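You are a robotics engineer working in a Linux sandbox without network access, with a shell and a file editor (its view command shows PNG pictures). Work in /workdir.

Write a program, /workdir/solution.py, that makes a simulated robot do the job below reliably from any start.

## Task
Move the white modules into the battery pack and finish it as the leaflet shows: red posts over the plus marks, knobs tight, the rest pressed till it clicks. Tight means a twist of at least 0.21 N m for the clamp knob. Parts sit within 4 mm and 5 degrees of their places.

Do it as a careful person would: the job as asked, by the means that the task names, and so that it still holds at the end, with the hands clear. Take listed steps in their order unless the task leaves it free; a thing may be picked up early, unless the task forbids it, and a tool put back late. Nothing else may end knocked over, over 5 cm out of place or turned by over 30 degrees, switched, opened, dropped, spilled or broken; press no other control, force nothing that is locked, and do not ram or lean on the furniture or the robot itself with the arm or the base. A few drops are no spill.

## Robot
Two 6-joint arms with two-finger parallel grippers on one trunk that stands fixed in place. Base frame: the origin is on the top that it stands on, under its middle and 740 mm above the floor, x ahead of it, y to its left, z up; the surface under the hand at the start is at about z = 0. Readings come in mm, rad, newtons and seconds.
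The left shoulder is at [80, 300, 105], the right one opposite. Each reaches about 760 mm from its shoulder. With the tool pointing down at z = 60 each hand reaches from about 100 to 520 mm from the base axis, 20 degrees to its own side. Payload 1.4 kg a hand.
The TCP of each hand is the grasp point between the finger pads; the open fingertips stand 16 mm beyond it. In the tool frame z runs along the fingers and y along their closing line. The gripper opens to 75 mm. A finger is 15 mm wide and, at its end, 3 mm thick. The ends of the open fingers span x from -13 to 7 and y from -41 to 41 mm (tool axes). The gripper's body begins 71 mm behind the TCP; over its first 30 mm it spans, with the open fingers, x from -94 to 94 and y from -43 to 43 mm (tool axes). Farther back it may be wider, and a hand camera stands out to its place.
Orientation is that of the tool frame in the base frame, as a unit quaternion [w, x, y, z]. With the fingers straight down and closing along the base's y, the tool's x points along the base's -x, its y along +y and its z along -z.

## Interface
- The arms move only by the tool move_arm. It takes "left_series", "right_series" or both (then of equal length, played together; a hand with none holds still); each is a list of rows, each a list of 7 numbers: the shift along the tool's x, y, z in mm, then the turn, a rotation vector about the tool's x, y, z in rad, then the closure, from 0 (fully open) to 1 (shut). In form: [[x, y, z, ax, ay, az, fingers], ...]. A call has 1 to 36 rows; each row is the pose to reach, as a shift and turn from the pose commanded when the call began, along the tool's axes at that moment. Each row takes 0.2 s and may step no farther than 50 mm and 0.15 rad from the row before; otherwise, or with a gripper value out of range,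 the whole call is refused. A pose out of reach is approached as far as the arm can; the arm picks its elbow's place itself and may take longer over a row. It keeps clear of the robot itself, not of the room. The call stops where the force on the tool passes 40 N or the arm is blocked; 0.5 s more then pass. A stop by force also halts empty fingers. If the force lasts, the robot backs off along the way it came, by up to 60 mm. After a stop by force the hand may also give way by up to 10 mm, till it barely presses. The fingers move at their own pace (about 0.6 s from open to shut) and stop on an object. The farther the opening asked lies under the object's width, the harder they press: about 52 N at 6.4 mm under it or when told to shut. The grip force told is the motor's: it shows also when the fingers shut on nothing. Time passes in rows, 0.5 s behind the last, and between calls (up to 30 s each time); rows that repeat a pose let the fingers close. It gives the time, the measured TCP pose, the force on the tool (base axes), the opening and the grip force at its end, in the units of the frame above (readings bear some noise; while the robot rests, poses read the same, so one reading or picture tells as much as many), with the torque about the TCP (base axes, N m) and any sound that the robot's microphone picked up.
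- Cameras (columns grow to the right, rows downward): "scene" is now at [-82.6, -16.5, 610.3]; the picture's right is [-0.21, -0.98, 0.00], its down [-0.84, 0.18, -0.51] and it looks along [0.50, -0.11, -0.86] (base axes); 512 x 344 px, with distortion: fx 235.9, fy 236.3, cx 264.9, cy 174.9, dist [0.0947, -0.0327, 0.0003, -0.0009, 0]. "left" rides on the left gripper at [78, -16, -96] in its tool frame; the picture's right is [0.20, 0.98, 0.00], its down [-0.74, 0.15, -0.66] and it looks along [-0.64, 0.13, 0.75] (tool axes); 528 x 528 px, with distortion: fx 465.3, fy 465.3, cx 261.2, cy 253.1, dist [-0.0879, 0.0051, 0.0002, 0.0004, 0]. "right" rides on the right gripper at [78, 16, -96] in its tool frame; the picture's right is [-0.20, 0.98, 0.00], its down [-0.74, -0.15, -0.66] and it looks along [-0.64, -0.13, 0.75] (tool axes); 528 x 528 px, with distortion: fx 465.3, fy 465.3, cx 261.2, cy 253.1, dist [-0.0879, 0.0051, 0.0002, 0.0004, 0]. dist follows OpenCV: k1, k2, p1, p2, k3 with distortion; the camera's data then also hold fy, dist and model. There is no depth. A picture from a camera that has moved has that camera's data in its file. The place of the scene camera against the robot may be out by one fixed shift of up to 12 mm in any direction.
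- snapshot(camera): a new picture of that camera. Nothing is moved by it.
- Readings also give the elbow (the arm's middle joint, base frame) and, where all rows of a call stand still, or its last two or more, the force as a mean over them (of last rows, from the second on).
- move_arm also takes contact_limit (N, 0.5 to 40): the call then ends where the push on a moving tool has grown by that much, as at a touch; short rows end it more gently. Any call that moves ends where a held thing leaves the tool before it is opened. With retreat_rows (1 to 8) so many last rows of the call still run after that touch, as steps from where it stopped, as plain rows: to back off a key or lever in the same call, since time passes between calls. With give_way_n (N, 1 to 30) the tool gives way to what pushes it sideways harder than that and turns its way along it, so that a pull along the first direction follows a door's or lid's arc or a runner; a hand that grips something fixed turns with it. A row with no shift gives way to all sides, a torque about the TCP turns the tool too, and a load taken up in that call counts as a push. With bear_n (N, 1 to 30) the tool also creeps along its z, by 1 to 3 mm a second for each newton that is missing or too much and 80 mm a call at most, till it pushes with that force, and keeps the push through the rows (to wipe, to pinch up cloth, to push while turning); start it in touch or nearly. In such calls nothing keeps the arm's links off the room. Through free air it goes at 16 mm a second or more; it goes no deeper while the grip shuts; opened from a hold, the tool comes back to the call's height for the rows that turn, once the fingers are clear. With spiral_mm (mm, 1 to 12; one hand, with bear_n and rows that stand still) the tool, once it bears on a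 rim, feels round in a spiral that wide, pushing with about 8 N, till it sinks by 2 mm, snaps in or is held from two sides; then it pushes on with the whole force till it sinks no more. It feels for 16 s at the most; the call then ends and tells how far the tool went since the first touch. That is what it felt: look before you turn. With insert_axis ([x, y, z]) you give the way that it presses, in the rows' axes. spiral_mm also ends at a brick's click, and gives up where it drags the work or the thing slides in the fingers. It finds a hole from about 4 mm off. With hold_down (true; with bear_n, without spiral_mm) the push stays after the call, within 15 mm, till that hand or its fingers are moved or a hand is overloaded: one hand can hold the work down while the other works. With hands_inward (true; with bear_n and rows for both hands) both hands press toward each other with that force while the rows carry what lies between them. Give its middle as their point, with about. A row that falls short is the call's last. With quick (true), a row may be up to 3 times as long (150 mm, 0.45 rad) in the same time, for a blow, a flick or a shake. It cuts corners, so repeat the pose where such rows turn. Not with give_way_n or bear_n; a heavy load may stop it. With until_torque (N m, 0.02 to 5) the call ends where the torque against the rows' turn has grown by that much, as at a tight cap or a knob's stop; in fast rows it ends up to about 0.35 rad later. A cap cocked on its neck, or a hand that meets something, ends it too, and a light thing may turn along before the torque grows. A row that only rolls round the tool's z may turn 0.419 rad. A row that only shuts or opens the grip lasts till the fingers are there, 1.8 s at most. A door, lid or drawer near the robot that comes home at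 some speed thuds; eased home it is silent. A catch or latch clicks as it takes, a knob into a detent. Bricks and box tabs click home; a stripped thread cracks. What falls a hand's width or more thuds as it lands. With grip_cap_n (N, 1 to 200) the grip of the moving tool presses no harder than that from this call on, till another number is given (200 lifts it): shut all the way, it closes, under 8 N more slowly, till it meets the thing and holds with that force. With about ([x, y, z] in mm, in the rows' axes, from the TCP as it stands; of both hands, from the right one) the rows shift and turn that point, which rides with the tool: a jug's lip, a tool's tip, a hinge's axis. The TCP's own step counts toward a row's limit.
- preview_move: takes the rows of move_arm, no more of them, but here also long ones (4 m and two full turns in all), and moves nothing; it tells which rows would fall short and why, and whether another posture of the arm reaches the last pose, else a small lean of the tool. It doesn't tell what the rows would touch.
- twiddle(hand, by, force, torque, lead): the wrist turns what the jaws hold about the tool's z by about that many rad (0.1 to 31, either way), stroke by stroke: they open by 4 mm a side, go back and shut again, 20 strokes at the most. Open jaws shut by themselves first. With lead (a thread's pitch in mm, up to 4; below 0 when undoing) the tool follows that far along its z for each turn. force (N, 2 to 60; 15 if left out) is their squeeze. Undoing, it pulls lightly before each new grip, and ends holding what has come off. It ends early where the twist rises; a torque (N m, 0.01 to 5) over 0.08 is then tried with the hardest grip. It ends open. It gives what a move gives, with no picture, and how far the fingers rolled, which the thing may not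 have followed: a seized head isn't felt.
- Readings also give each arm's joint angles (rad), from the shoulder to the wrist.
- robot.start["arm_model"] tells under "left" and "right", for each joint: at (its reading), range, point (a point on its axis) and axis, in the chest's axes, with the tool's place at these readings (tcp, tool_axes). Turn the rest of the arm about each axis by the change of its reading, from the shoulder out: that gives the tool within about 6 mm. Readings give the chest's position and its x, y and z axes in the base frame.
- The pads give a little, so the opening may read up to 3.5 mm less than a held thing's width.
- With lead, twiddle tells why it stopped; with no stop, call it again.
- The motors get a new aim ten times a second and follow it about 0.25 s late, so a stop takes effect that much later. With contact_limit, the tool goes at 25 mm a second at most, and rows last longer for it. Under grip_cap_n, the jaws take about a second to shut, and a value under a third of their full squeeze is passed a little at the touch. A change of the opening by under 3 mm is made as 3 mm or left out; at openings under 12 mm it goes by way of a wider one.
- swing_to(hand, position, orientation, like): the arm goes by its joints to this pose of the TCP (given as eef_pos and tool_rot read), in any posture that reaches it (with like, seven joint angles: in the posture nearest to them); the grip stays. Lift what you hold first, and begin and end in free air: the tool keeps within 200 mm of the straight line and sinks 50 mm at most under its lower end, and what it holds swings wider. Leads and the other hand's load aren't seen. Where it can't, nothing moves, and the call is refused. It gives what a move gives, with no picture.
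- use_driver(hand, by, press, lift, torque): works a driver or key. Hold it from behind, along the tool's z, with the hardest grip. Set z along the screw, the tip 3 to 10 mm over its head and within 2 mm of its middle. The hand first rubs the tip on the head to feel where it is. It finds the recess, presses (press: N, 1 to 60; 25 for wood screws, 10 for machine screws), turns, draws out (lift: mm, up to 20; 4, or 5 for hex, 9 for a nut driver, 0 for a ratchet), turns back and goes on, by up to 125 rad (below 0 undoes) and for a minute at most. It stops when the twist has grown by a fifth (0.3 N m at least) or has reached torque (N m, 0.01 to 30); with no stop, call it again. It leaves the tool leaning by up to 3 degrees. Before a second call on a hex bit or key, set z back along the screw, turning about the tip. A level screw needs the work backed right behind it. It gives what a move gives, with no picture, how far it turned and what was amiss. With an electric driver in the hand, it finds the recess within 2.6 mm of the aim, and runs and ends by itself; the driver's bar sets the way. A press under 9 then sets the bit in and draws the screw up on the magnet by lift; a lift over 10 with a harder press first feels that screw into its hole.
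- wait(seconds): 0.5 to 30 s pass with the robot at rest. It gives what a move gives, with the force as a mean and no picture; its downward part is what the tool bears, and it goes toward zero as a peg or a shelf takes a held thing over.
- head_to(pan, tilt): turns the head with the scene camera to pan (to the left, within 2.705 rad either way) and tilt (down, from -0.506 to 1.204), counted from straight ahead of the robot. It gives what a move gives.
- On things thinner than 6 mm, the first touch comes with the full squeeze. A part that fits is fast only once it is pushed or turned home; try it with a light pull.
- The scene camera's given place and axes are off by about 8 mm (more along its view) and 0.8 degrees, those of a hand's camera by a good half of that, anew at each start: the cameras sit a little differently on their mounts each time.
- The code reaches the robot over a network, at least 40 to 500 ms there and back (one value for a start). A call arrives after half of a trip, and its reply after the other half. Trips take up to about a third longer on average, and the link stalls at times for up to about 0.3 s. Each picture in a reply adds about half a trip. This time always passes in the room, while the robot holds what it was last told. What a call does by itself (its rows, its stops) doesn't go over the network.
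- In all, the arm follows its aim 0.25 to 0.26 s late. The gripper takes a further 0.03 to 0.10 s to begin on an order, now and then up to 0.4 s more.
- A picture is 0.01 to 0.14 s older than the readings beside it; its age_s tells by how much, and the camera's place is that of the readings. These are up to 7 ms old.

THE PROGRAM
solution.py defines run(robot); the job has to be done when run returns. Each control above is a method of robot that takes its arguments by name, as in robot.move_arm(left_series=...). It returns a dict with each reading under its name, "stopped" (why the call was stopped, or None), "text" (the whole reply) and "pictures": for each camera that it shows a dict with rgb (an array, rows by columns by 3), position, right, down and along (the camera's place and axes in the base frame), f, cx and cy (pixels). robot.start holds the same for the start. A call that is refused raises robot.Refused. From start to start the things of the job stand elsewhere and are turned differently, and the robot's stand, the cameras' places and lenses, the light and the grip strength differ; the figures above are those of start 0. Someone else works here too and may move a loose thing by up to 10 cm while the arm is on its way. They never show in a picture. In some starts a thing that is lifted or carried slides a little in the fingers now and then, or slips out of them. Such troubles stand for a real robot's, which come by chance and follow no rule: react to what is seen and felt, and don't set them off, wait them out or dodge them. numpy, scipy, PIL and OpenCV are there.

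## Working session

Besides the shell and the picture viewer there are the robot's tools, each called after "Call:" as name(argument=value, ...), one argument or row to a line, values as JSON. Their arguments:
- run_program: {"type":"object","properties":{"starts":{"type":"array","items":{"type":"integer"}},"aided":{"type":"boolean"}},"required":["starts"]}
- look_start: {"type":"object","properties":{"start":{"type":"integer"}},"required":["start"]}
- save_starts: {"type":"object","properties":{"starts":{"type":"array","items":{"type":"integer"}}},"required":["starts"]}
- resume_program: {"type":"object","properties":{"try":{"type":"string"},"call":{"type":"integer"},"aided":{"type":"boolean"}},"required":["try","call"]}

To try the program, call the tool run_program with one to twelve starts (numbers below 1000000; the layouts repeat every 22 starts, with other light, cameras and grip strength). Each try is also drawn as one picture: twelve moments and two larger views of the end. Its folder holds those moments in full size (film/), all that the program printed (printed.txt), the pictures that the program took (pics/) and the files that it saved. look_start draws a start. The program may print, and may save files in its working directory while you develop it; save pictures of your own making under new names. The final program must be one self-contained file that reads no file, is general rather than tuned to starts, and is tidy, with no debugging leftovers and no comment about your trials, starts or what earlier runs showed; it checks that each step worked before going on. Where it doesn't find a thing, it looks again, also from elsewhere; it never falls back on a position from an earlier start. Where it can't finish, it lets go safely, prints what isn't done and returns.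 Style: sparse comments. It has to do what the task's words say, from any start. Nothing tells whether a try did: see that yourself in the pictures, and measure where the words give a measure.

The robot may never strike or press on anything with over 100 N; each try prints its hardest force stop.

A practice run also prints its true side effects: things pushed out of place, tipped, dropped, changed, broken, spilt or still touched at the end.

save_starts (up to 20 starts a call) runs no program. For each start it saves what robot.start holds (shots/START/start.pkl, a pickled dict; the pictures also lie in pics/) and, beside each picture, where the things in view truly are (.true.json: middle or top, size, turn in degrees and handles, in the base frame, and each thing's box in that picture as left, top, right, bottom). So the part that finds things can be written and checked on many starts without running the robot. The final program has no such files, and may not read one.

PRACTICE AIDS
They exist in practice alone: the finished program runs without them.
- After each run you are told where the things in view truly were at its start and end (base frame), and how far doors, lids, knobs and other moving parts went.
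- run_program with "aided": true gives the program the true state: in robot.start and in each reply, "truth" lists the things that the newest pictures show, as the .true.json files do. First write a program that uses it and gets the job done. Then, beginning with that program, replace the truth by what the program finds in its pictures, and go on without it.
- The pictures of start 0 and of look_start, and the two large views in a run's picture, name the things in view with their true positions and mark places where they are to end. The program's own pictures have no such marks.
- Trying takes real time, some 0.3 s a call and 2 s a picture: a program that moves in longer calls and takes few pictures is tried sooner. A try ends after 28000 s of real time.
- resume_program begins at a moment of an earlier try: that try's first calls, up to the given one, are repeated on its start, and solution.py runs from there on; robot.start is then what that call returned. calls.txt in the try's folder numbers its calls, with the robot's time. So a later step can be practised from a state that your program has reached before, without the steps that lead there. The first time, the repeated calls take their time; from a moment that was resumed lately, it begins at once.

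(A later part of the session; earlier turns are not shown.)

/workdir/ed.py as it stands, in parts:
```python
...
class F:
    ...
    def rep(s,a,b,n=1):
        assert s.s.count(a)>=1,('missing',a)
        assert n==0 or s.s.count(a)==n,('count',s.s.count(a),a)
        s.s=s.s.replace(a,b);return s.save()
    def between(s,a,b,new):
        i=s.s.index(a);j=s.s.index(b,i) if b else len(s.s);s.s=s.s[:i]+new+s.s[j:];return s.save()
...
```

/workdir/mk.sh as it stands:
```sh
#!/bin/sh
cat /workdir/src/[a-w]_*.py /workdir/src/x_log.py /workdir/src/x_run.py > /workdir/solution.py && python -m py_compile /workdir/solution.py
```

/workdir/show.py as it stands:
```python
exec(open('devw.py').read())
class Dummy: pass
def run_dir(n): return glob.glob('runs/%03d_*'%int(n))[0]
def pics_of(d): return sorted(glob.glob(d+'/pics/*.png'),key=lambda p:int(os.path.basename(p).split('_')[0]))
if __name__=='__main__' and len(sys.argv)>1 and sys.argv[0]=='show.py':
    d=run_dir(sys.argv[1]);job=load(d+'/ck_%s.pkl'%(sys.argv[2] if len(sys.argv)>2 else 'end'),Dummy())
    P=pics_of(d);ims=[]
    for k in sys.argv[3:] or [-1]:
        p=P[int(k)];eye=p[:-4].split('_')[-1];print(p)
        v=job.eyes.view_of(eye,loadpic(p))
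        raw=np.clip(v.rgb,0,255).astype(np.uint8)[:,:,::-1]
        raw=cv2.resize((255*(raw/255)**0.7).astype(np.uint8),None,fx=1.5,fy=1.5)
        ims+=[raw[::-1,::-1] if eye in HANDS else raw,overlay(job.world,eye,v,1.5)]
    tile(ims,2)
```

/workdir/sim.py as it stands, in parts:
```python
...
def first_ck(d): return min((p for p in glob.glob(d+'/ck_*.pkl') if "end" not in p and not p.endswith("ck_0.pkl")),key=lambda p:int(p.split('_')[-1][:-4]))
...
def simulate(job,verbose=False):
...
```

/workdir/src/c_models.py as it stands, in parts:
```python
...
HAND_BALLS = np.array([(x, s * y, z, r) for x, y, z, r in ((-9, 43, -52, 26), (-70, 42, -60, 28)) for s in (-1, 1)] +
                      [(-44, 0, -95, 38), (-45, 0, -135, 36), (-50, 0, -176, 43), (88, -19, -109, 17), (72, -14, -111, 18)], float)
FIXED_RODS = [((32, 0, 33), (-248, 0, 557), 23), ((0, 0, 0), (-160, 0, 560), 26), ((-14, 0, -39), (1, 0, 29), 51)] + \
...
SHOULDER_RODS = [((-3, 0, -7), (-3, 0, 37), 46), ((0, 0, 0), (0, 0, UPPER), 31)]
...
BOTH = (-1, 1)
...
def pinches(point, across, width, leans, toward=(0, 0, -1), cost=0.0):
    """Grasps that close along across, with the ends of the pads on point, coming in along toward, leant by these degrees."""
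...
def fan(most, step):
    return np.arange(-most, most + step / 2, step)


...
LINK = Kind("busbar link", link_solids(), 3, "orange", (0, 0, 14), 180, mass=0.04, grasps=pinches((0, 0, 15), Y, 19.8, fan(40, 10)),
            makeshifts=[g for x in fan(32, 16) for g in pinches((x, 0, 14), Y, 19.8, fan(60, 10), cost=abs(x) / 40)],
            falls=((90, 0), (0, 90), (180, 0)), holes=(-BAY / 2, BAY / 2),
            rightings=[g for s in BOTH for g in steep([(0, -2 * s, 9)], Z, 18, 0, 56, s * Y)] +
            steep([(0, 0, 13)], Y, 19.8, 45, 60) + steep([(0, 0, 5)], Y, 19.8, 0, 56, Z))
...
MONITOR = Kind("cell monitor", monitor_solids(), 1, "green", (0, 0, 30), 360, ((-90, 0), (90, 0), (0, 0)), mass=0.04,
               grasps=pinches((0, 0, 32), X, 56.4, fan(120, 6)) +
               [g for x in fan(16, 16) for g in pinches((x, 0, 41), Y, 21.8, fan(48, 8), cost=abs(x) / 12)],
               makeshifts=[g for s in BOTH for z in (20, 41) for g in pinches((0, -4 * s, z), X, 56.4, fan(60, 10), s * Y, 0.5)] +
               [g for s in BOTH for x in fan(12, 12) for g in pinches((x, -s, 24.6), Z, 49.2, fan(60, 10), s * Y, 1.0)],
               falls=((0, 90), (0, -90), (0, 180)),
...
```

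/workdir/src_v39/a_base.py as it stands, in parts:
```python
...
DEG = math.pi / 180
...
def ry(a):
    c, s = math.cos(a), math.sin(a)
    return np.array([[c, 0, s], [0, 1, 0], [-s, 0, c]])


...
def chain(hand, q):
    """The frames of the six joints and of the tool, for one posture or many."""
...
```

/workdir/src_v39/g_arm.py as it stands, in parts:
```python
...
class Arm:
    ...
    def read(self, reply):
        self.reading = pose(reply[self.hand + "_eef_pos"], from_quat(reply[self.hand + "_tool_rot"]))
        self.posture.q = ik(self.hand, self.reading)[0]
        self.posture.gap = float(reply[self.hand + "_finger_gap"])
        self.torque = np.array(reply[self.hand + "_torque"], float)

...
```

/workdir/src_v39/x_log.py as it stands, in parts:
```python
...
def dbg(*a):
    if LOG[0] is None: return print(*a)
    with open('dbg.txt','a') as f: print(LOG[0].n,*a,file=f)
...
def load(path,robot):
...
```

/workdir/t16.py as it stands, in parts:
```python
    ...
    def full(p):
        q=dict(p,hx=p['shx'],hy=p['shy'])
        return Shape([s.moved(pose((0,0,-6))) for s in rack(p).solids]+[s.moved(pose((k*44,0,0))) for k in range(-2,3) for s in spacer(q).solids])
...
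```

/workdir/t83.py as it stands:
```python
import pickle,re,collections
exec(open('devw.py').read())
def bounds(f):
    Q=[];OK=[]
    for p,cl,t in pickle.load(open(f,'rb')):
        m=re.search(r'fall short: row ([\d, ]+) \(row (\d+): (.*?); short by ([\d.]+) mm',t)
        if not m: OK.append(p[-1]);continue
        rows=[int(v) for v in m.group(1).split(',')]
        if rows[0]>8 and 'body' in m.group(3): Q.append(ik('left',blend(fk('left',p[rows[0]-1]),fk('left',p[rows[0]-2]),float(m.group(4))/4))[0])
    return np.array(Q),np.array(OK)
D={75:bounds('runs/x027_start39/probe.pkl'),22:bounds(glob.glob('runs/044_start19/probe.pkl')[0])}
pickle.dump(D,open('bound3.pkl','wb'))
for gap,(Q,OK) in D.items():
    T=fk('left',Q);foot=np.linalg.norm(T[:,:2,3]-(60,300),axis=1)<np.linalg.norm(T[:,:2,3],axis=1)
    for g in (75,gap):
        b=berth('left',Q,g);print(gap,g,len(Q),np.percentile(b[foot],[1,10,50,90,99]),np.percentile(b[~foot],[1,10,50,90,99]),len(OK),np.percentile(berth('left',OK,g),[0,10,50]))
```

```bash
cd /workdir; export OMP_NUM_THREADS=1 OPENBLAS_NUM_THREADS=1; cat > t84.py <<'E'
exec(open('devw.py').read())
from scipy.optimize import least_squares
D=pickle.load(open('bound3.pkl','rb'))
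Q=np.vstack([D[75][0],D[22][0]]);GAP=np.concatenate([np.full(len(D[75][0]),75),np.full(len(D[22][0]),22)])
FR=np.stack(chain('left',Q),1);T=FR[:,-1]
def tf(F,p): return np.einsum('nij,kj->nki',F[:,:3,:3],p)+F[:,None,:3,3]
def pd(P,a,b):
    u=b-a;s=np.clip(((P-a)*u).sum(-1)/(u*u).sum(-1),0,1);return np.linalg.norm(P-a-s[...,None]*u,axis=-1)
F0=np.array([[3,2,12,6],[-10,4,-15,10],[-9,6,-52,22],[-35,8,-45,16],[-70,6,-60,24]],float)
M0=np.array([[-44,20,-85,25]],float)
H0=HAND_BALLS[4:].copy()
R0=np.array([[*a,*b,r] for a,b,r in [FIXED_RODS[4]]+SHOULDER_RODS+FIXED_RODS[:3]],float)
sizes=np.cumsum([F0.size,M0.size,H0.size,R0.size])
def dist(x):
    Fg,M,H,R,off=np.split(x,sizes);Fg,M,H,R=Fg.reshape(-1,4),M.reshape(-1,4),H.reshape(-1,4),R.reshape(-1,7)
    TT=T
    P=[];rad=[]
    for s in (1,-1):
        P.append(tf(TT,Fg[:,:3]*(1,s,1))+s*GAP[:,None,None]/2*TT[:,None,:3,1]);rad.append(Fg[:,3])
        P.append(tf(TT,M[:,:3]*(1,s,1)));rad.append(M[:,3])
    P.append(tf(TT,H[:,:3]));rad.append(H[:,3]);P=np.concatenate(P,1);rad=np.concatenate(rad)
    out=[]
    for j,q in enumerate(R):
        e=tf(FR[:,1],q[:6].reshape(2,3)) if j in(1,2) else np.broadcast_to(q[:6].reshape(2,3),(len(T),2,3))
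        out.append(pd(P,e[:,:1],e[:,1:])-rad-q[6])
    return np.stack(out,-1)
x0=np.concatenate([F0.ravel(),M0.ravel(),H0.ravel(),R0.ravel()])
for reg in (0.4,0.15):
  def res(x,beta):
    D=dist(x).reshape(len(FR),-1).T;m=D.min(0)
    return np.concatenate([m-beta*np.log(np.exp(-(D-m)/beta).sum(0)),reg*(x-x0)])
  x=x0
  for beta in (3,0.5):
    x=least_squares(res,x,args=(beta,),loss='soft_l1',f_scale=2,max_nfev=25).x
  e=res(x,0.01)[:len(FR)];print(reg,np.percentile(e[GAP==75],[1,10,50,90,99]),np.percentile(e[GAP==22],[1,10,50,90,99]))
  print(x[:sizes[2]].reshape(-1,4).round().tolist(),x[sizes[2]:].reshape(-1,7).round().tolist());Dd=dist(x);print(np.bincount(Dd.reshape(len(FR),-1).argmin(1),minlength=Dd[0].size).reshape(Dd[0].shape).T)
E
time python t84.py
```

```text
0.4 [-9.85 -3.72 -0.06  2.54  5.69] [-6.61 -2.46  0.31  3.17  8.05]
[[2.0, 1.0, 10.0, 8.0], [3.0, 10.0, -27.0, 9.0], [-4.0, 13.0, -58.0, 18.0], [-33.0, 1.0, -28.0, 18.0], [-74.0, 6.0, -64.0, 27.0], [-44.0, 19.0, -85.0, 24.0], [-19.0, 2.0, -77.0, 45.0], [-49.0, -2.0, -136.0, 37.0], [-53.0, 15.0, -205.0, 43.0], [88.0, -19.0, -109.0, 16.0], [65.0, -9.0, -117.0, 14.0]] [[67.0, 224.0, 40.0, 63.0, 375.0, 41.0, 35.0], [-3.0, -3.0, -5.0, -3.0, 5.0, 39.0, 47.0], [-0.0, 0.0, 0.0, 0.0, 0.0, 264.0, 33.0], [31.0, -0.0, 38.0, -248.0, -1.0, 557.0, 22.0], [5.0, -3.0, 1.0, -156.0, 10.0, 561.0, 25.0], [-22.0, -1.0, -38.0, -2.0, -0.0, 31.0, 53.0]]
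[[ 34  13  12   5   3   0  32  11   4  12   5   0   2   0   0   3   0]
 [  0  12  64   1   1   0   0  13  50   1   2   0  52   2   1 190  11]
 [  0   0   0   0   0   0   0   0   0   0   0   0   0   0   0  12   0]
 [  3   2   0   1  26   0  31  12  34  19  88   0   4   0   6  80   1]
 [  0   0   0   0   0   0   0   0   0   0   0   0   0   0  12   4   1]
 [ 33   3   0   1   6   0 105  28   9  12  37   0   0   0   0   6   0]]
0.15 [-10.    -3.26  -0.02   2.62   5.46] [-5.88 -2.2   0.18  2.89  8.14]
[[2.0, 1.0, 10.0, 9.0], [4.0, 11.0, -29.0, 10.0], [-5.0, 12.0, -58.0, 20.0], [-30.0, 0.0, -24.0, 18.0], [-74.0, 6.0, -64.0, 28.0], [-10.0, 16.0, -74.0, 27.0], [-9.0, 28.0, -75.0, 20.0], [-52.0, -6.0, -122.0, 38.0], [-52.0, 17.0, -208.0, 42.0], [88.0, -18.0, -110.0, 17.0], [61.0, -7.0, -118.0, 15.0]] [[67.0, 225.0, 42.0, 63.0, 374.0, 42.0, 35.0], [-1.0, -3.0, -6.0, -1.0, 6.0, 39.0, 44.0], [-3.0, 15.0, 3.0, -9.0, -22.0, 262.0, 37.0], [32.0, -1.0, 39.0, -243.0, 5.0, 559.0, 19.0], [4.0, -13.0, 2.0, -149.0, 38.0, 561.0, 23.0], [-29.0, -1.0, -36.0, -3.0, 0.0, 31.0, 53.0]]
[[ 34  13  15   5   3   0  32  11   6  11   5   0   1   0   0   3   0]
 [  0  17  60   1   1   0   0  16  50   1   2  17  27   3   1 172   9]
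 [  0   0   1   0   0   0   0   0   0   0   0   0   0   0   0  29   2]
 [  3   2   0   1  25   0  26  10  35  15  84   1   0   4   6  73   2]
 [  0   0   0   0   0   0   0   0   0   0   1   0   0   0   9   6   0]
 [ 33   3   0   1   8   0 111  32   9  16  39   0   0   0   0   9   0]]
real	1m26.370s
user	1m18.698s
sys	0m4.876s
```

```bash
cd /workdir; export OMP_NUM_THREADS=1 OPENBLAS_NUM_THREADS=1; python - <<'E'
from ed import F
F('c').between('FINGER_BALLS = ','FIXED_RODS = ','''FINGER_BALLS = np.array([(2, 2, 10, 8), (3, 10, -27, 9), (-4, 13, -58, 18), (-33, 1, -28, 18), (-74, 6, -64, 27)], float)
HAND_BALLS = np.array([(-44, -19, -85, 24), (-44, 19, -85, 24), (-19, 0, -77, 45), (-49, 0, -136, 37), (-50, 0, -176, 43),
                       (88, -19, -109, 16), (65, -9, -117, 14)], float)
''')
E
sed -n 15,24p src/c_models.py; cat ed.py
```

```text
CASING = Shape([box(-45, 0, 57, 54, -110, -65, "any"), box(35, 0, 30, 25, -135, -105, "any"),
                box(0, 0, 22, 40, -26, 2, "any").moved(pose((78, 0, -96), ry(-0.71)))])

# The room that the robot itself keeps clear: balls about the hand (centre, radius), and rods (ends, radius).
FINGER_BALLS = np.array([(2, 2, 10, 8), (3, 10, -27, 9), (-4, 13, -58, 18), (-33, 1, -28, 18), (-74, 6, -64, 27)], float)
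HAND_BALLS = np.array([(-44, -19, -85, 24), (-44, 19, -85, 24), (-19, 0, -77, 45), (-49, 0, -136, 37), (-50, 0, -176, 43),
                       (88, -19, -109, 16), (65, -9, -117, 14)], float)
FIXED_RODS = [((32, 0, 33), (-248, 0, 557), 23), ((0, 0, 0), (-160, 0, 560), 26), ((-14, 0, -39), (1, 0, 29), 51)] + \
    [((64, y - 83, 35), (64, y + 83, 35), 35) for y in (-300, 300)]
SHOULDER_RODS = [((-3, 0, -7), (-3, 0, 37), 46), ((0, 0, 0), (0, 0, UPPER), 31)]
import glob
class F:
    def __init__(s,key): s.p=glob.glob('/workdir/src/%s*.py'%key)[0];s.s=open(s.p).read()
    def rep(s,a,b,n=1):
        assert s.s.count(a)>=1,('missing',a)
        assert n==0 or s.s.count(a)==n,('count',s.s.count(a),a)
        s.s=s.s.replace(a,b);return s.save()
    def between(s,a,b,new):
        i=s.s.index(a);j=s.s.index(b,i) if b else len(s.s);s.s=s.s[:i]+new+s.s[j:];return s.save()
    def save(s): open(s.p,'w').write(s.s);return s
```

```bash
cd /workdir; export OMP_NUM_THREADS=1 OPENBLAS_NUM_THREADS=1; python - <<'E'
from ed import F
F('h').rep('    P[:, :4] += np.sign','    P[:, :len(fingers)] += np.sign')
E
./mk.sh; python t83.py; python t82.py
```

```text
75 75 650 [-9.46 -3.97 -0.19  3.56  6.64] [-10.16  -5.57  -0.07   3.68   6.06] 33 [-16.71  -5.85   1.9 ]
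75 75 650 [-9.46 -3.97 -0.19  3.56  6.64] [-10.16  -5.57  -0.07   3.68   6.06] 33 [-16.71  -5.85   1.9 ]
22 75 462 [-30.86 -22.82  -7.77   3.06   8.68] [-29.39 -25.07  -8.59   4.6   11.37] 29 [-21.02 -14.19  -1.03]
22 22 462 [-8.09 -4.88  0.03  4.11 19.11] [-8.41 -4.    0.03  3.71  7.93] 29 [-7.48 -5.6   6.22]
runs/041_start1009 [161.36 306.39  11.88] [-1.38  0.25 -0.36 -3.88 -0.31 -5.88]
  tilt 0 10.0 -25 36 44 [0.16 0.12 0.09 0.03] [20. 19. 18. 17.] 8
  tilt 0 10.0 -25 41 40 [0.15 0.12 0.08 0.02] [17. 17. 16. 16.] 8
  tilt 4 5.2 -22 32 48 [0.15 0.12 0.08 0.03] [25. 23. 22. 20.] 3
  tilt 4 5.2 -25 32 48 [0.15 0.11 0.08 0.02] [26. 24. 23. 21.] 3
runs/041_start19 [162.48 306.68  11.96] [-0.73  0.39 -0.38 -3.7   0.19 -5.04]
  tilt 0 10.0 -25 32 36 [0.21 0.17 0.14 0.08] [18. 17. 17. 17.] 8
  tilt 0 10.0 -25 32 38 [0.2  0.17 0.13 0.07] [19. 18. 18. 17.] 8
  tilt 4 5.2 -22 32 48 [0.15 0.11 0.08 0.03] [27. 25. 24. 22.] 3
  tilt 4 5.2 -25 32 48 [0.14 0.11 0.08 0.02] [28. 26. 25. 23.] 3
runs/041_start63 [156.07 306.63  11.88] [-1.04 -0.22 -0.45 -3.1  -0.08 -5.74]
  tilt 0 10.0 -25 36 46 [0.16 0.12 0.09 0.03] [22. 20. 20. 18.] 8
  tilt 0 10.0 -25 41 46 [0.13 0.1  0.07 0.01] [21. 20. 19. 18.] 8
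  tilt 4 5.2 -22 32 48 [0.16 0.12 0.09 0.03] [25. 24. 23. 21.] 3
  tilt 4 5.2 -25 32 48 [0.15 0.12 0.09 0.03] [27. 25. 24. 22.] 3
runs/041_start85 [151.47 307.82  11.74] [-0.9  -0.11 -0.07 -3.55 -0.36 -5.82]
  tilt 0 10.0 -22 36 38 [0.2  0.16 0.13 0.07] [17. 16. 16. 16.] 8
  tilt 0 10.0 -22 41 42 [0.16 0.13 0.1  0.04] [19. 18. 17. 17.] 8
  tilt 4 5.2 -22 32 48 [0.17 0.13 0.1  0.04] [26. 25. 24. 22.] 3
  tilt 4 5.2 -25 32 48 [0.16 0.13 0.1  0.04] [27. 26. 25. 23.] 3
runs/026_start41 [157.87 306.27  11.6 ] [-0.62  0.6  -0.73 -3.31 -0.34 -5.3 ]
  tilt 0 10.0 -25 32 44 [0.18 0.14 0.11 0.05] [22. 20. 19. 18.] 8
  tilt 0 10.0 -25 36 36 [0.19 0.16 0.12 0.07] [16. 16. 16. 16.] 8
  tilt 4 5.2 -22 32 48 [0.15 0.12 0.09 0.03] [26. 24. 23. 21.] 3
  tilt 4 5.2 -25 32 48 [0.15 0.11 0.08 0.03] [27. 25. 24. 22.] 3Traceback (most recent call last):
  File "/workdir/t82.py", line 4, in <module>
    job=load(first_ck(d),Dummy());P=job.planner;W=job.world;job.steps=leaflet_steps()
             ~~~~~~~~^^^
  File "<string>", line 4, in first_ck
ValueError: min() iterable argument is empty
```

```bash
cd /workdir; export OMP_NUM_THREADS=1 OPENBLAS_NUM_THREADS=1; python - <<'E'
from ed import F
F('c').rep('''fan(48, 8), cost=abs(x) / 12)],
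''','''fan(48, 8), cost=abs(x) / 12)] +
               [g for s in BOTH for g in pinches((21 * s, 0, 34), Y, 21.8, fan(12, 4), ry(38 * DEG * s) @ -Z, 2.5)],
''')
E
./mk.sh; cat > t85.py <<'E'
import sys;A=sys.argv[1:];sys.argv=['x']
exec(open('sim.py').read())
for d in A:
    job=load(first_ck(d),Dummy());print(d,simulate(job,True),flush=True)
E
(python t85.py runs/041_start19 runs/041_start63 runs/026_start41 > o1.txt &  python t85.py runs/041_start85 runs/041_start1009 > o2.txt; wait); cat o1.txt o2.txt
```

```text
runs/041_start19 modu 0L0 0L0 0L9 11*L39(240,480)L0 | spac 0L20 0L20 1L30 4R0(130,0)L19 4R0(130,0)L9 | fram 1L15 | knob 3L0 4R0(130,0)L0 | link 1L0 4R0(150,-20)L0 8*L20(150,-20)L0 | cap 1R24 | cap 0L11 | moni 19L0(128,-27)R36(220,-39)L39 | plug 14*L16(97,-113)L40
runs/041_start63 modu 0L0 0L0 0L10 11*L39(80,500)L0 | spac 0L20 0L20 1L30 4R0(260,-10)L19 4R0(260,-10)L9 | fram 1L15 | knob 4R0(120,0)L0 4R11(120,0)L0 | link 1L0 4R0(140,-20)L0 8*L19(140,-20)L0 | cap 1R23 | cap 0L11 | moni 19L1(128,-27)R36(220,-39)L47 | plug 14*L15(97,-113)L40
runs/026_start41 modu 0L0 0L0 0L0 11*L30(80,510)L0 | spac 0L20 1L20 1L30 4R0(260,-10)L19 4R0(260,-10)L9 | fram 1L15 | knob 2L0 4R0(120,0)L0 | link 1L0 4R0(140,-20)L0 8*L20(140,-20)L0 | cap 1R23 | cap 0L11 | moni 20L1(128,-27)R36(190,-99)L47 | plug 15*L21(97,-113)L40
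runs/041_start85 modu 0L0 0L0 0L9 11*L29(260,510)L0 | spac 0L20 1L20 1L30 3R0(260,0)L9 3R0(260,0)L9 | fram 1L15 | knob 2L0 4R0(120,0)L0 | link 1L0 2R30 8*L20(140,-20)L0 | cap 1R23 | cap 0L11 | moni 19L0(128,-27)R36(220,-39)L47 | plug 13*L15(97,-113)L40
runs/041_start1009 modu 0L0 0L0 0L0 11*L30(320,520)L0 | spac 0L20 0L20 1L30 4R0(130,0)L19 4R0(130,0)L9 | fram 1L15 | knob 2L0 4R0(130,0)L0 | link 1L10 4R0(150,-20)L0 8*L20(150,-20)L0 | cap 1R24 | cap 0L11 | moni 20L1(128,-27)R36(220,-39)L39 | plug 14*L16(97,-113)L40
```

```bash
cd /workdir; export OMP_NUM_THREADS=1 OPENBLAS_NUM_THREADS=1; python - <<'E'
from ed import F
k=F('k')
k.rep('''for x in (0, -22, 22) if seat.kind is LINK else (0, 0):''','''for x in {LINK: (0, -22, 22), MONITOR: (0, -18, 18)}.get(seat.kind, (0, 0)):''')
k.rep('''for lean in (0, 0.2, -0.2, 0.45, -0.45) for yaw''','''for lean in (0, 0.2, -0.2, 0.45, -0.45, 0.7, -0.7) for yaw''')
k.rep('''arm.closure, arm.push_at = 1.0, np.array([0, 0, 16])''','''arm.closure, arm.push_at = 1.0, np.array([-5 * np.sign(round(T[2, 0], 1)), 0, 16])''')
k.rep('''            except (Trouble, self.robot.Refused) as trouble:
                print("Mishap:", trouble)
''','''            except (Trouble, self.robot.Refused, ValueError, LookupError) as trouble:
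                print("Mishap:", trouble)
                if not isinstance(trouble, Trouble): dbg(traceback.format_exc()) #dbg
''')
E
./mk.sh; cat cfg.json; cat src/x_log.py | head -50
```

```text
{}
import os, sys, time, pickle, traceback, json
np.set_printoptions(precision=1,suppress=True,linewidth=170)
CFG=json.load(open('/workdir/cfg.json')) if os.path.exists('/workdir/cfg.json') else {}
class Log:
    def __init__(s,robot):
        s.robot=robot; s.calls=[]; s.start=robot.start; s.Refused=robot.Refused; s.base=0
    def __getattr__(s,name):
        if name.startswith('__'): raise AttributeError(name)
        def f(**kw):
            t0=time.time()
            r=getattr(s.robot,name)(**kw)
            SPENT[name]=SPENT.get(name,0)+time.time()-t0
            s.calls.append((name,kw,{k:v for k,v in r.items() if k!='pictures'},None))
            if r.get('stopped'): dbg('STOPPED',r['stopped'].split(';')[0])
            odd=[k for k in r if k not in KNOWN and 'stopped in' not in k and 'stops so' not in k and 'joints allow' not in k and 'mean force' not in k]
            if odd: dbg('KEYS',{k:r[k] for k in odd})
            return r
        return f
    def save(s): pickle.dump(({},s.calls),open('log.pkl','wb'));pickle.dump(LAGS,open('lags.pkl','wb'))
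    @property
    def n(s): return s.base+len(s.calls)
KNOWN=['truth','taken','stopped','text','t','chest position','chest axes','head pan, tilt','pictures']+[h+'_'+k for h in HANDS for k in ('eef_pos','tool_rot','contact_force','torque','finger_gap','grasp_force','joint angles','elbow')]
LOG=[None];SPENT={};LAGS=[]
def mmdeg(d): return '[%.1f %.1f %.1f | %.1f %.1f %.1f]'%(*d[:3],*(d[3:]/DEG))
def dbg(*a):
    if LOG[0] is None: return print(*a)
    with open('dbg.txt','a') as f: print(LOG[0].n,*a,file=f)
def shared():
    d={}
    for k in KINDS:
        d['k'+k.name]=k;d['s'+k.name]=k.shape
        for i,g in enumerate(k.grasps): d['g%d%s'%(i,k.name)]=g
    for n in ('Job','World','Arm','Eyes','Planner','Ground','Thing','Posture','Lag','Seat','Grasp','Edges','Glimpse','View'): d['c'+n]=globals()[n]
    return d
def dump(job,path):
    ids={id(v):k for k,v in shared().items()};ids[id(job.robot)]='robot'
    class P(pickle.Pickler):
        def persistent_id(s,o): return ids.get(id(o))
    P(open(path,'wb')).dump(job)
def load(path,robot):
    d=shared();d['robot']=robot
    class U(pickle.Unpickler):
        def persistent_load(s,k): return d.get(k)
    job=U(open(path,'rb')).load()
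    job.planner.__dict__.setdefault('failures',[]);job.__dict__.setdefault('attempt',None);job.eyes.__dict__.setdefault('last_seen',{});job.eyes.__dict__.setdefault('lost',set());job.eyes.__dict__.setdefault('glimpses',{})
    job.__dict__.setdefault('started',True);job.__dict__.setdefault('surveyed',True)
    for t in job.world.things: t.__dict__.setdefault('fallen',False);t.__dict__.setdefault('setbacks',0);t.__dict__.setdefault('unseen',0);t.__dict__.setdefault('support',1);t.__dict__.setdefault('votes',0);t.__dict__.setdefault('dropped',t.fallen)
    for s in sum(job.steps,[]): s.__dict__.setdefault('meant',inv(job.chassis.T)@s.thing.T if s.thing else None)
    return job
class Enough(BaseException): pass
```

Call:
run_program(
  starts=[107,111,112,113,114,115],
)

```text
start 107: the program ran to its end; ended at 1760 s after 750 calls; force stops 0; side effects: none; picture: runs/045_start107/film.png
truly, at the start (base frame, mm): pack chassis middle [227.0, 240.0, 42.0], turned -87.0 degrees; pack module middle [115.0, 504.0, 36.0], turned 86.0 degrees; pack module middle [58.0, 624.0, 36.0], turned 112.0 degrees; pack module middle [369.0, 480.0, 36.0], turned -102.0 degrees; cooling spacer middle [376.0, 18.0, 47.0], turned -95.0 degrees; cooling spacer middle [372.0, -25.0, 47.0], turned -95.0 degrees; cooling spacer middle [368.0, -69.0, 47.0], turned -95.0 degrees; cooling spacer middle [365.0, -113.0, 47.0], turned -95.0 degrees; cooling spacer middle [361.0, -157.0, 47.0], turned -95.0 degrees; clamp frame middle [388.0, 246.0, 18.0], turned -92.0 degrees; clamp knob middle [250.0, -171.0, 15.0], turned -180.0 degrees; clamp knob middle [-2.0, -99.0, 15.0], turned 113.0 degrees; busbar link middle [288.0, -287.0, 9.0], turned 46.0 degrees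; busbar link middle [-9.0, 142.0, 9.0], turned 95.0 degrees; busbar link middle [212.0, -57.0, 9.0], turned -34.0 degrees; terminal cap middle [80.0, -89.0, 11.0], turned 77.0 degrees
truly, at the end (base frame, mm): pack chassis middle [227.0, 240.0, 42.0], turned -87.0 degrees; pack module middle [250.0, 275.0, 46.0], turned 93.0 degrees; pack module middle [257.0, 143.0, 46.0], turned 93.0 degrees; pack module middle [246.0, 340.0, 46.0], turned -87.0 degrees; pack module middle [254.0, 208.0, 46.0], turned -87.0 degrees; cooling spacer middle [255.0, 175.0, 51.0], turned -87.0 degrees; cooling spacer middle [258.0, 109.0, 51.0], turned -87.0 degrees; cooling spacer middle [251.0, 240.0, 51.0], turned -87.0 degrees; cooling spacer middle [248.0, 307.0, 51.0], turned 92.0 degrees; clamp frame middle [252.0, 242.0, 72.0], turned 93.0 degrees; clamp knob middle [259.0, 82.0, 91.0], turned 128.0 degrees; busbar link middle [291.0, 310.0, 80.0], turned -86.0 degrees; busbar link middle [208.0, 239.0, 80.0], turned 93.0 degrees; busbar link middle [298.0, 178.0, 80.0], turned -87.0 degrees; terminal cap middle [203.0, 338.0, 82.0], turned -97.0 degrees; terminal cap middle [213.0, 140.0, 82.0], turned 69.0 degrees
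Mishap: the module is not where it was
Mishap: the module is not where it was
Mishap: no cell monitor was found within reach
Mishap: no cell monitor was found within reach
Mishap: no cell monitor was found within reach
Mishap: no cell monitor was found within reach
Not done: cell monitor, service plug
750 calls 1403s {'move_arm': 1054, 'head_to': 13, 'snapshot': 149, 'swing_to': 5}

start 111: the program ran to its end; ended at 3252 s after 1042 calls; force stops 0; side effects: none; picture: runs/045_start111/film.png
truly, at the start (base frame, mm): pack chassis middle [328.0, -159.0, 42.0], turned -91.0 degrees; pack module middle [308.0, 89.0, 36.0], turned -72.0 degrees; pack module middle [315.0, 202.0, 36.0], turned -103.0 degrees; pack module middle [157.0, 26.0, 36.0], turned 47.0 degrees; pack module middle [574.0, 156.0, 36.0], turned 141.0 degrees; cooling spacer middle [486.0, -397.0, 47.0], turned -90.0 degrees; cooling spacer middle [487.0, -441.0, 47.0], turned -90.0 degrees; cooling spacer middle [487.0, -485.0, 47.0], turned -90.0 degrees; cooling spacer middle [487.0, -529.0, 47.0], turned -90.0 degrees; cooling spacer middle [488.0, -573.0, 47.0], turned -90.0 degrees; clamp frame middle [496.0, -180.0, 18.0], turned -88.0 degrees; clamp knob middle [256.0, -517.0, 15.0], turned 104.0 degrees; clamp knob middle [304.0, -583.0, 15.0], turned 18.0 degrees; busbar link middle [73.0, -580.0, 9.0], turned 31.0 degrees; busbar link middle [278.0, -421.0, 9.0], turned 32.0 degrees; busbar link middle [380.0, -435.0, 9.0], turned -118.0 degrees
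truly, at the end (base frame, mm): pack chassis middle [328.0, -159.0, 42.0], turned -91.0 degrees; pack module middle [352.0, -192.0, 46.0], turned -91.0 degrees; pack module middle [350.0, -258.0, 46.0], turned 89.0 degrees; pack module middle [354.0, -60.0, 46.0], turned -91.0 degrees; pack module middle [353.0, -126.0, 46.0], turned 89.0 degrees; cooling spacer middle [354.0, -94.0, 51.0], turned -91.0 degrees; cooling spacer middle [353.0, -159.0, 51.0], turned -91.0 degrees; cooling spacer middle [351.0, -226.0, 51.0], turned -91.0 degrees; cooling spacer middle [351.0, -291.0, 51.0], turned -90.0 degrees; cooling spacer middle [355.0, -26.0, 51.0], turned -90.0 degrees; clamp frame middle [351.0, -158.0, 72.0], turned -91.0 degrees; clamp knob middle [349.0, -319.0, 91.0], turned -142.0 degrees; clamp knob middle [355.0, 1.0, 91.0], turned -78.0 degrees; busbar link middle [309.0, -158.0, 80.0], turned -91.0 degrees; busbar link middle [397.0, -94.0, 80.0], turned 89.0 degrees; busbar link middle [394.0, -226.0, 80.0], turned -92.0 degrees
Mishap: stopped in row 29 (left hand): the held thing left the tool
Mishap: the right arm touches something
Mishap: stopped in row 10 (right hand): the held thing left the tool
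Mishap: no service plug was found within reach
Mishap: no service plug was found within reach
Mishap: no service plug was found within reach
Mishap: no service plug was found within reach
Not done: service plug
1042 calls 2415s {'move_arm': 1504, 'head_to': 24, 'snapshot': 215, 'swing_to': 5}

start 112: the program ran to its end; ended at 2687 s after 1360 calls; force stops 0; side effects: none; picture: runs/045_start112/film.png
truly, at the start (base frame, mm): pack chassis middle [334.0, 282.0, 42.0], turned -89.0 degrees; pack module middle [278.0, 510.0, 36.0], turned -89.0 degrees; pack module middle [308.0, 598.0, 36.0], turned -85.0 degrees; pack module middle [635.0, 540.0, 36.0], turned 100.0 degrees; cooling spacer middle [494.0, 23.0, 47.0], turned -94.0 degrees; cooling spacer middle [491.0, -21.0, 47.0], turned -94.0 degrees; cooling spacer middle [487.0, -65.0, 47.0], turned -94.0 degrees; cooling spacer middle [484.0, -109.0, 47.0], turned -94.0 degrees; cooling spacer middle [480.0, -153.0, 47.0], turned -94.0 degrees; clamp frame middle [512.0, 279.0, 18.0], turned -89.0 degrees; clamp knob middle [447.0, -234.0, 15.0], turned 158.0 degrees; clamp knob middle [57.0, 139.0, 15.0], turned -149.0 degrees; busbar link middle [124.0, -87.0, 9.0], turned 0.0 degrees; busbar link middle [282.0, -166.0, 9.0], turned -161.0 degrees; busbar link middle [164.0, 129.0, 9.0], turned -147.0 degrees; terminal cap middle [420.0, -286.0, 11.0], turned -126.0 degrees
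truly, at the end (base frame, mm): pack chassis middle [334.0, 282.0, 42.0], turned -89.0 degrees; pack module middle [357.0, 382.0, 46.0], turned -89.0 degrees; pack module middle [359.0, 249.0, 46.0], turned -89.0 degrees; pack module middle [360.0, 183.0, 46.0], turned 92.0 degrees; pack module middle [357.0, 315.0, 46.0], turned 90.0 degrees; cooling spacer middle [360.0, 149.0, 51.0], turned -90.0 degrees; cooling spacer middle [356.0, 348.0, 51.0], turned -89.0 degrees; cooling spacer middle [359.0, 216.0, 51.0], turned -89.0 degrees; cooling spacer middle [358.0, 281.0, 51.0], turned -89.0 degrees; clamp frame middle [359.0, 282.0, 72.0], turned -89.0 degrees; clamp knob middle [361.0, 122.0, 91.0], turned 86.0 degrees; busbar link middle [315.0, 281.0, 80.0], turned -89.0 degrees; busbar link middle [402.0, 217.0, 80.0], turned -89.0 degrees; busbar link middle [400.0, 349.0, 80.0], turned 90.0 degrees; terminal cap middle [317.0, 182.0, 82.0], turned -80.0 degrees; cell monitor middle [262.0, 355.0, 37.0], turned 91.0 degrees
Mishap: the service plug has shifted in the fingers
The pack is finished.
1359 calls 2236s {'move_arm': 1599, 'head_to': 12, 'snapshot': 252, 'swing_to': 61}

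start 113: the program ran to its end; ended at 1925 s after 804 calls; force stops 0; side effects: none; picture: runs/045_start113/film.png
truly, at the start (base frame, mm): pack chassis middle [330.0, 54.0, 42.0], turned -92.0 degrees; pack module middle [249.0, 310.0, 36.0], turned -99.0 degrees; pack module middle [302.0, 388.0, 36.0], turned -91.0 degrees; pack module middle [450.0, 296.0, 36.0], turned -73.0 degrees; pack module middle [434.0, 390.0, 36.0], turned -90.0 degrees; cooling spacer middle [449.0, -170.0, 47.0], turned -89.0 degrees; cooling spacer middle [451.0, -214.0, 47.0], turned -89.0 degrees; cooling spacer middle [452.0, -258.0, 47.0], turned -89.0 degrees; cooling spacer middle [453.0, -302.0, 47.0], turned -89.0 degrees; cooling spacer middle [454.0, -346.0, 47.0], turned -89.0 degrees; clamp frame middle [488.0, 63.0, 18.0], turned -92.0 degrees; clamp knob middle [130.0, -46.0, 15.0], turned -159.0 degrees; clamp knob middle [549.0, -230.0, 15.0], turned -10.0 degrees; busbar link middle [368.0, -340.0, 9.0], turned -101.0 degrees; busbar link middle [587.0, -388.0, 9.0], turned 56.0 degrees; busbar link middle [191.0, -180.0, 9.0], turned 160.0 degrees
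truly, at the end (base frame, mm): pack chassis middle [330.0, 54.0, 42.0], turned -92.0 degrees; pack module middle [355.0, 86.0, 46.0], turned 88.0 degrees; pack module middle [358.0, 152.0, 46.0], turned -92.0 degrees; pack module middle [349.0, -46.0, 46.0], turned 88.0 degrees; pack module middle [352.0, 20.0, 46.0], turned -92.0 degrees; cooling spacer middle [350.0, -14.0, 51.0], turned -92.0 degrees; cooling spacer middle [348.0, -79.0, 51.0], turned -92.0 degrees; cooling spacer middle [353.0, 54.0, 51.0], turned -91.0 degrees; cooling spacer middle [358.0, 185.0, 51.0], turned -93.0 degrees; cooling spacer middle [356.0, 120.0, 51.0], turned 87.0 degrees; clamp frame middle [352.0, 53.0, 72.0], turned -92.0 degrees; clamp knob middle [360.0, 213.0, 91.0], turned -118.0 degrees; clamp knob middle [347.0, -107.0, 91.0], turned 178.0 degrees; busbar link middle [311.0, 55.0, 80.0], turned -93.0 degrees; busbar link middle [399.0, 117.0, 80.0], turned 88.0 degrees; busbar link middle [394.0, -15.0, 80.0], turned -92.0 degrees
The pack is finished.
804 calls 1518s {'move_arm': 1146, 'head_to': 12, 'snapshot': 154, 'swing_to': 9}

start 114: the program ran to its end; ended at 1593 s after 705 calls; force stops 0; side effects: none; picture: runs/045_start114/film.png
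truly, at the start (base frame, mm): pack chassis middle [221.0, -51.0, 42.0], turned -88.0 degrees; pack module middle [204.0, 203.0, 36.0], turned -63.0 degrees; pack module middle [283.0, 314.0, 36.0], turned -87.0 degrees; pack module middle [377.0, 221.0, 36.0], turned -92.0 degrees; pack module middle [433.0, 311.0, 36.0], turned -95.0 degrees; cooling spacer middle [456.0, -309.0, 47.0], turned -73.0 degrees; cooling spacer middle [469.0, -351.0, 47.0], turned -73.0 degrees; cooling spacer middle [482.0, -393.0, 47.0], turned -73.0 degrees; cooling spacer middle [494.0, -435.0, 47.0], turned -73.0 degrees; cooling spacer middle [507.0, -477.0, 47.0], turned -73.0 degrees; clamp frame middle [505.0, -29.0, 18.0], turned -93.0 degrees; clamp knob middle [276.0, -309.0, 15.0], turned -169.0 degrees; busbar link middle [347.0, -381.0, 9.0], turned 28.0 degrees; busbar link middle [135.0, -476.0, 9.0], turned -29.0 degrees; terminal cap middle [373.0, -106.0, 11.0], turned 103.0 degrees; terminal cap middle [156.0, -278.0, 11.0], turned 176.0 degrees
truly, at the end (base frame, mm): pack chassis middle [221.0, -51.0, 42.0], turned -88.0 degrees; pack module middle [243.0, 48.0, 46.0], turned -88.0 degrees; pack module middle [245.0, -17.0, 46.0], turned 92.0 degrees; pack module middle [247.0, -83.0, 46.0], turned -88.0 degrees; pack module middle [248.0, -149.0, 46.0], turned 92.0 degrees; cooling spacer middle [247.0, -115.0, 51.0], turned -88.0 degrees; cooling spacer middle [249.0, -182.0, 51.0], turned -88.0 degrees; cooling spacer middle [245.0, -50.0, 51.0], turned -88.0 degrees; cooling spacer middle [243.0, 16.0, 51.0], turned -88.0 degrees; cooling spacer middle [240.0, 82.0, 51.0], turned -88.0 degrees; clamp frame middle [246.0, -51.0, 72.0], turned -89.0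 degrees; clamp knob middle [240.0, 109.0, 91.0], turned -168.0 degrees; clamp knob middle [250.0, -210.0, 91.0], turned 105.0 degrees; busbar link middle [286.0, 17.0, 80.0], turned 91.0 degrees; busbar link middle [290.0, -115.0, 80.0], turned 91.0 degrees; busbar link middle [202.0, -52.0, 80.0], turned -88.0 degrees
The pack is finished.
705 calls 1322s {'move_arm': 993, 'head_to': 12, 'snapshot': 132, 'swing_to': 2}

start 115: the program ran to its end; ended at 1956 s after 826 calls; force stops 0; side effects: none; picture: runs/045_start115/film.png
truly, at the start (base frame, mm): pack chassis middle [245.0, 0.0, 42.0], turned -79.0 degrees; pack module middle [279.0, 252.0, 36.0], turned -94.0 degrees; pack module middle [267.0, 356.0, 36.0], turned -71.0 degrees; pack module middle [479.0, 304.0, 36.0], turned -102.0 degrees; pack module middle [411.0, 406.0, 36.0], turned 94.0 degrees; cooling spacer middle [457.0, -170.0, 47.0], turned -95.0 degrees; cooling spacer middle [453.0, -214.0, 47.0], turned -95.0 degrees; cooling spacer middle [450.0, -258.0, 47.0], turned -95.0 degrees; cooling spacer middle [446.0, -302.0, 47.0], turned -95.0 degrees; cooling spacer middle [443.0, -346.0, 47.0], turned -95.0 degrees; clamp frame middle [438.0, 63.0, 18.0], turned -93.0 degrees; clamp knob middle [298.0, -434.0, 15.0], turned -175.0 degrees; clamp knob middle [434.0, -434.0, 15.0], turned -9.0 degrees; busbar link middle [329.0, -353.0, 9.0], turned -78.0 degrees; busbar link middle [175.0, -301.0, 9.0], turned -118.0 degrees; terminal cap middle [262.0, -224.0, 11.0], turned -121.0 degrees
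truly, at the end (base frame, mm): pack chassis middle [245.0, 0.0, 42.0], turned -79.0 degrees; pack module middle [251.0, 103.0, 46.0], turned -79.0 degrees; pack module middle [287.0, -92.0, 46.0], turned 101.0 degrees; pack module middle [274.0, -27.0, 46.0], turned -79.0 degrees; pack module middle [263.0, 37.0, 46.0], turned 101.0 degrees; cooling spacer middle [281.0, -60.0, 51.0], turned -79.0 degrees; cooling spacer middle [268.0, 5.0, 51.0], turned -79.0 degrees; cooling spacer middle [256.0, 69.0, 51.0], turned -79.0 degrees; cooling spacer middle [293.0, -125.0, 51.0], turned -79.0 degrees; cooling spacer middle [244.0, 135.0, 51.0], turned -79.0 degrees; clamp frame middle [269.0, 6.0, 72.0], turned -79.0 degrees; clamp knob middle [298.0, -152.0, 91.0], turned 115.0 degrees; clamp knob middle [239.0, 162.0, 91.0], turned -128.0 degrees; busbar link middle [323.0, -52.0, 80.0], turned 101.0 degrees; busbar link middle [298.0, 78.0, 80.0], turned 101.0 degrees; busbar link middle [226.0, -3.0, 80.0], turned -80.0 degrees
Mishap: the service plug has shifted in the fingers
Mishap: the service plug has shifted in the fingers
Mishap: the service plug does not sit in its place
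The pack is finished.
826 calls 1582s {'move_arm': 1198, 'head_to': 12, 'snapshot': 162, 'swing_to': 4}
```

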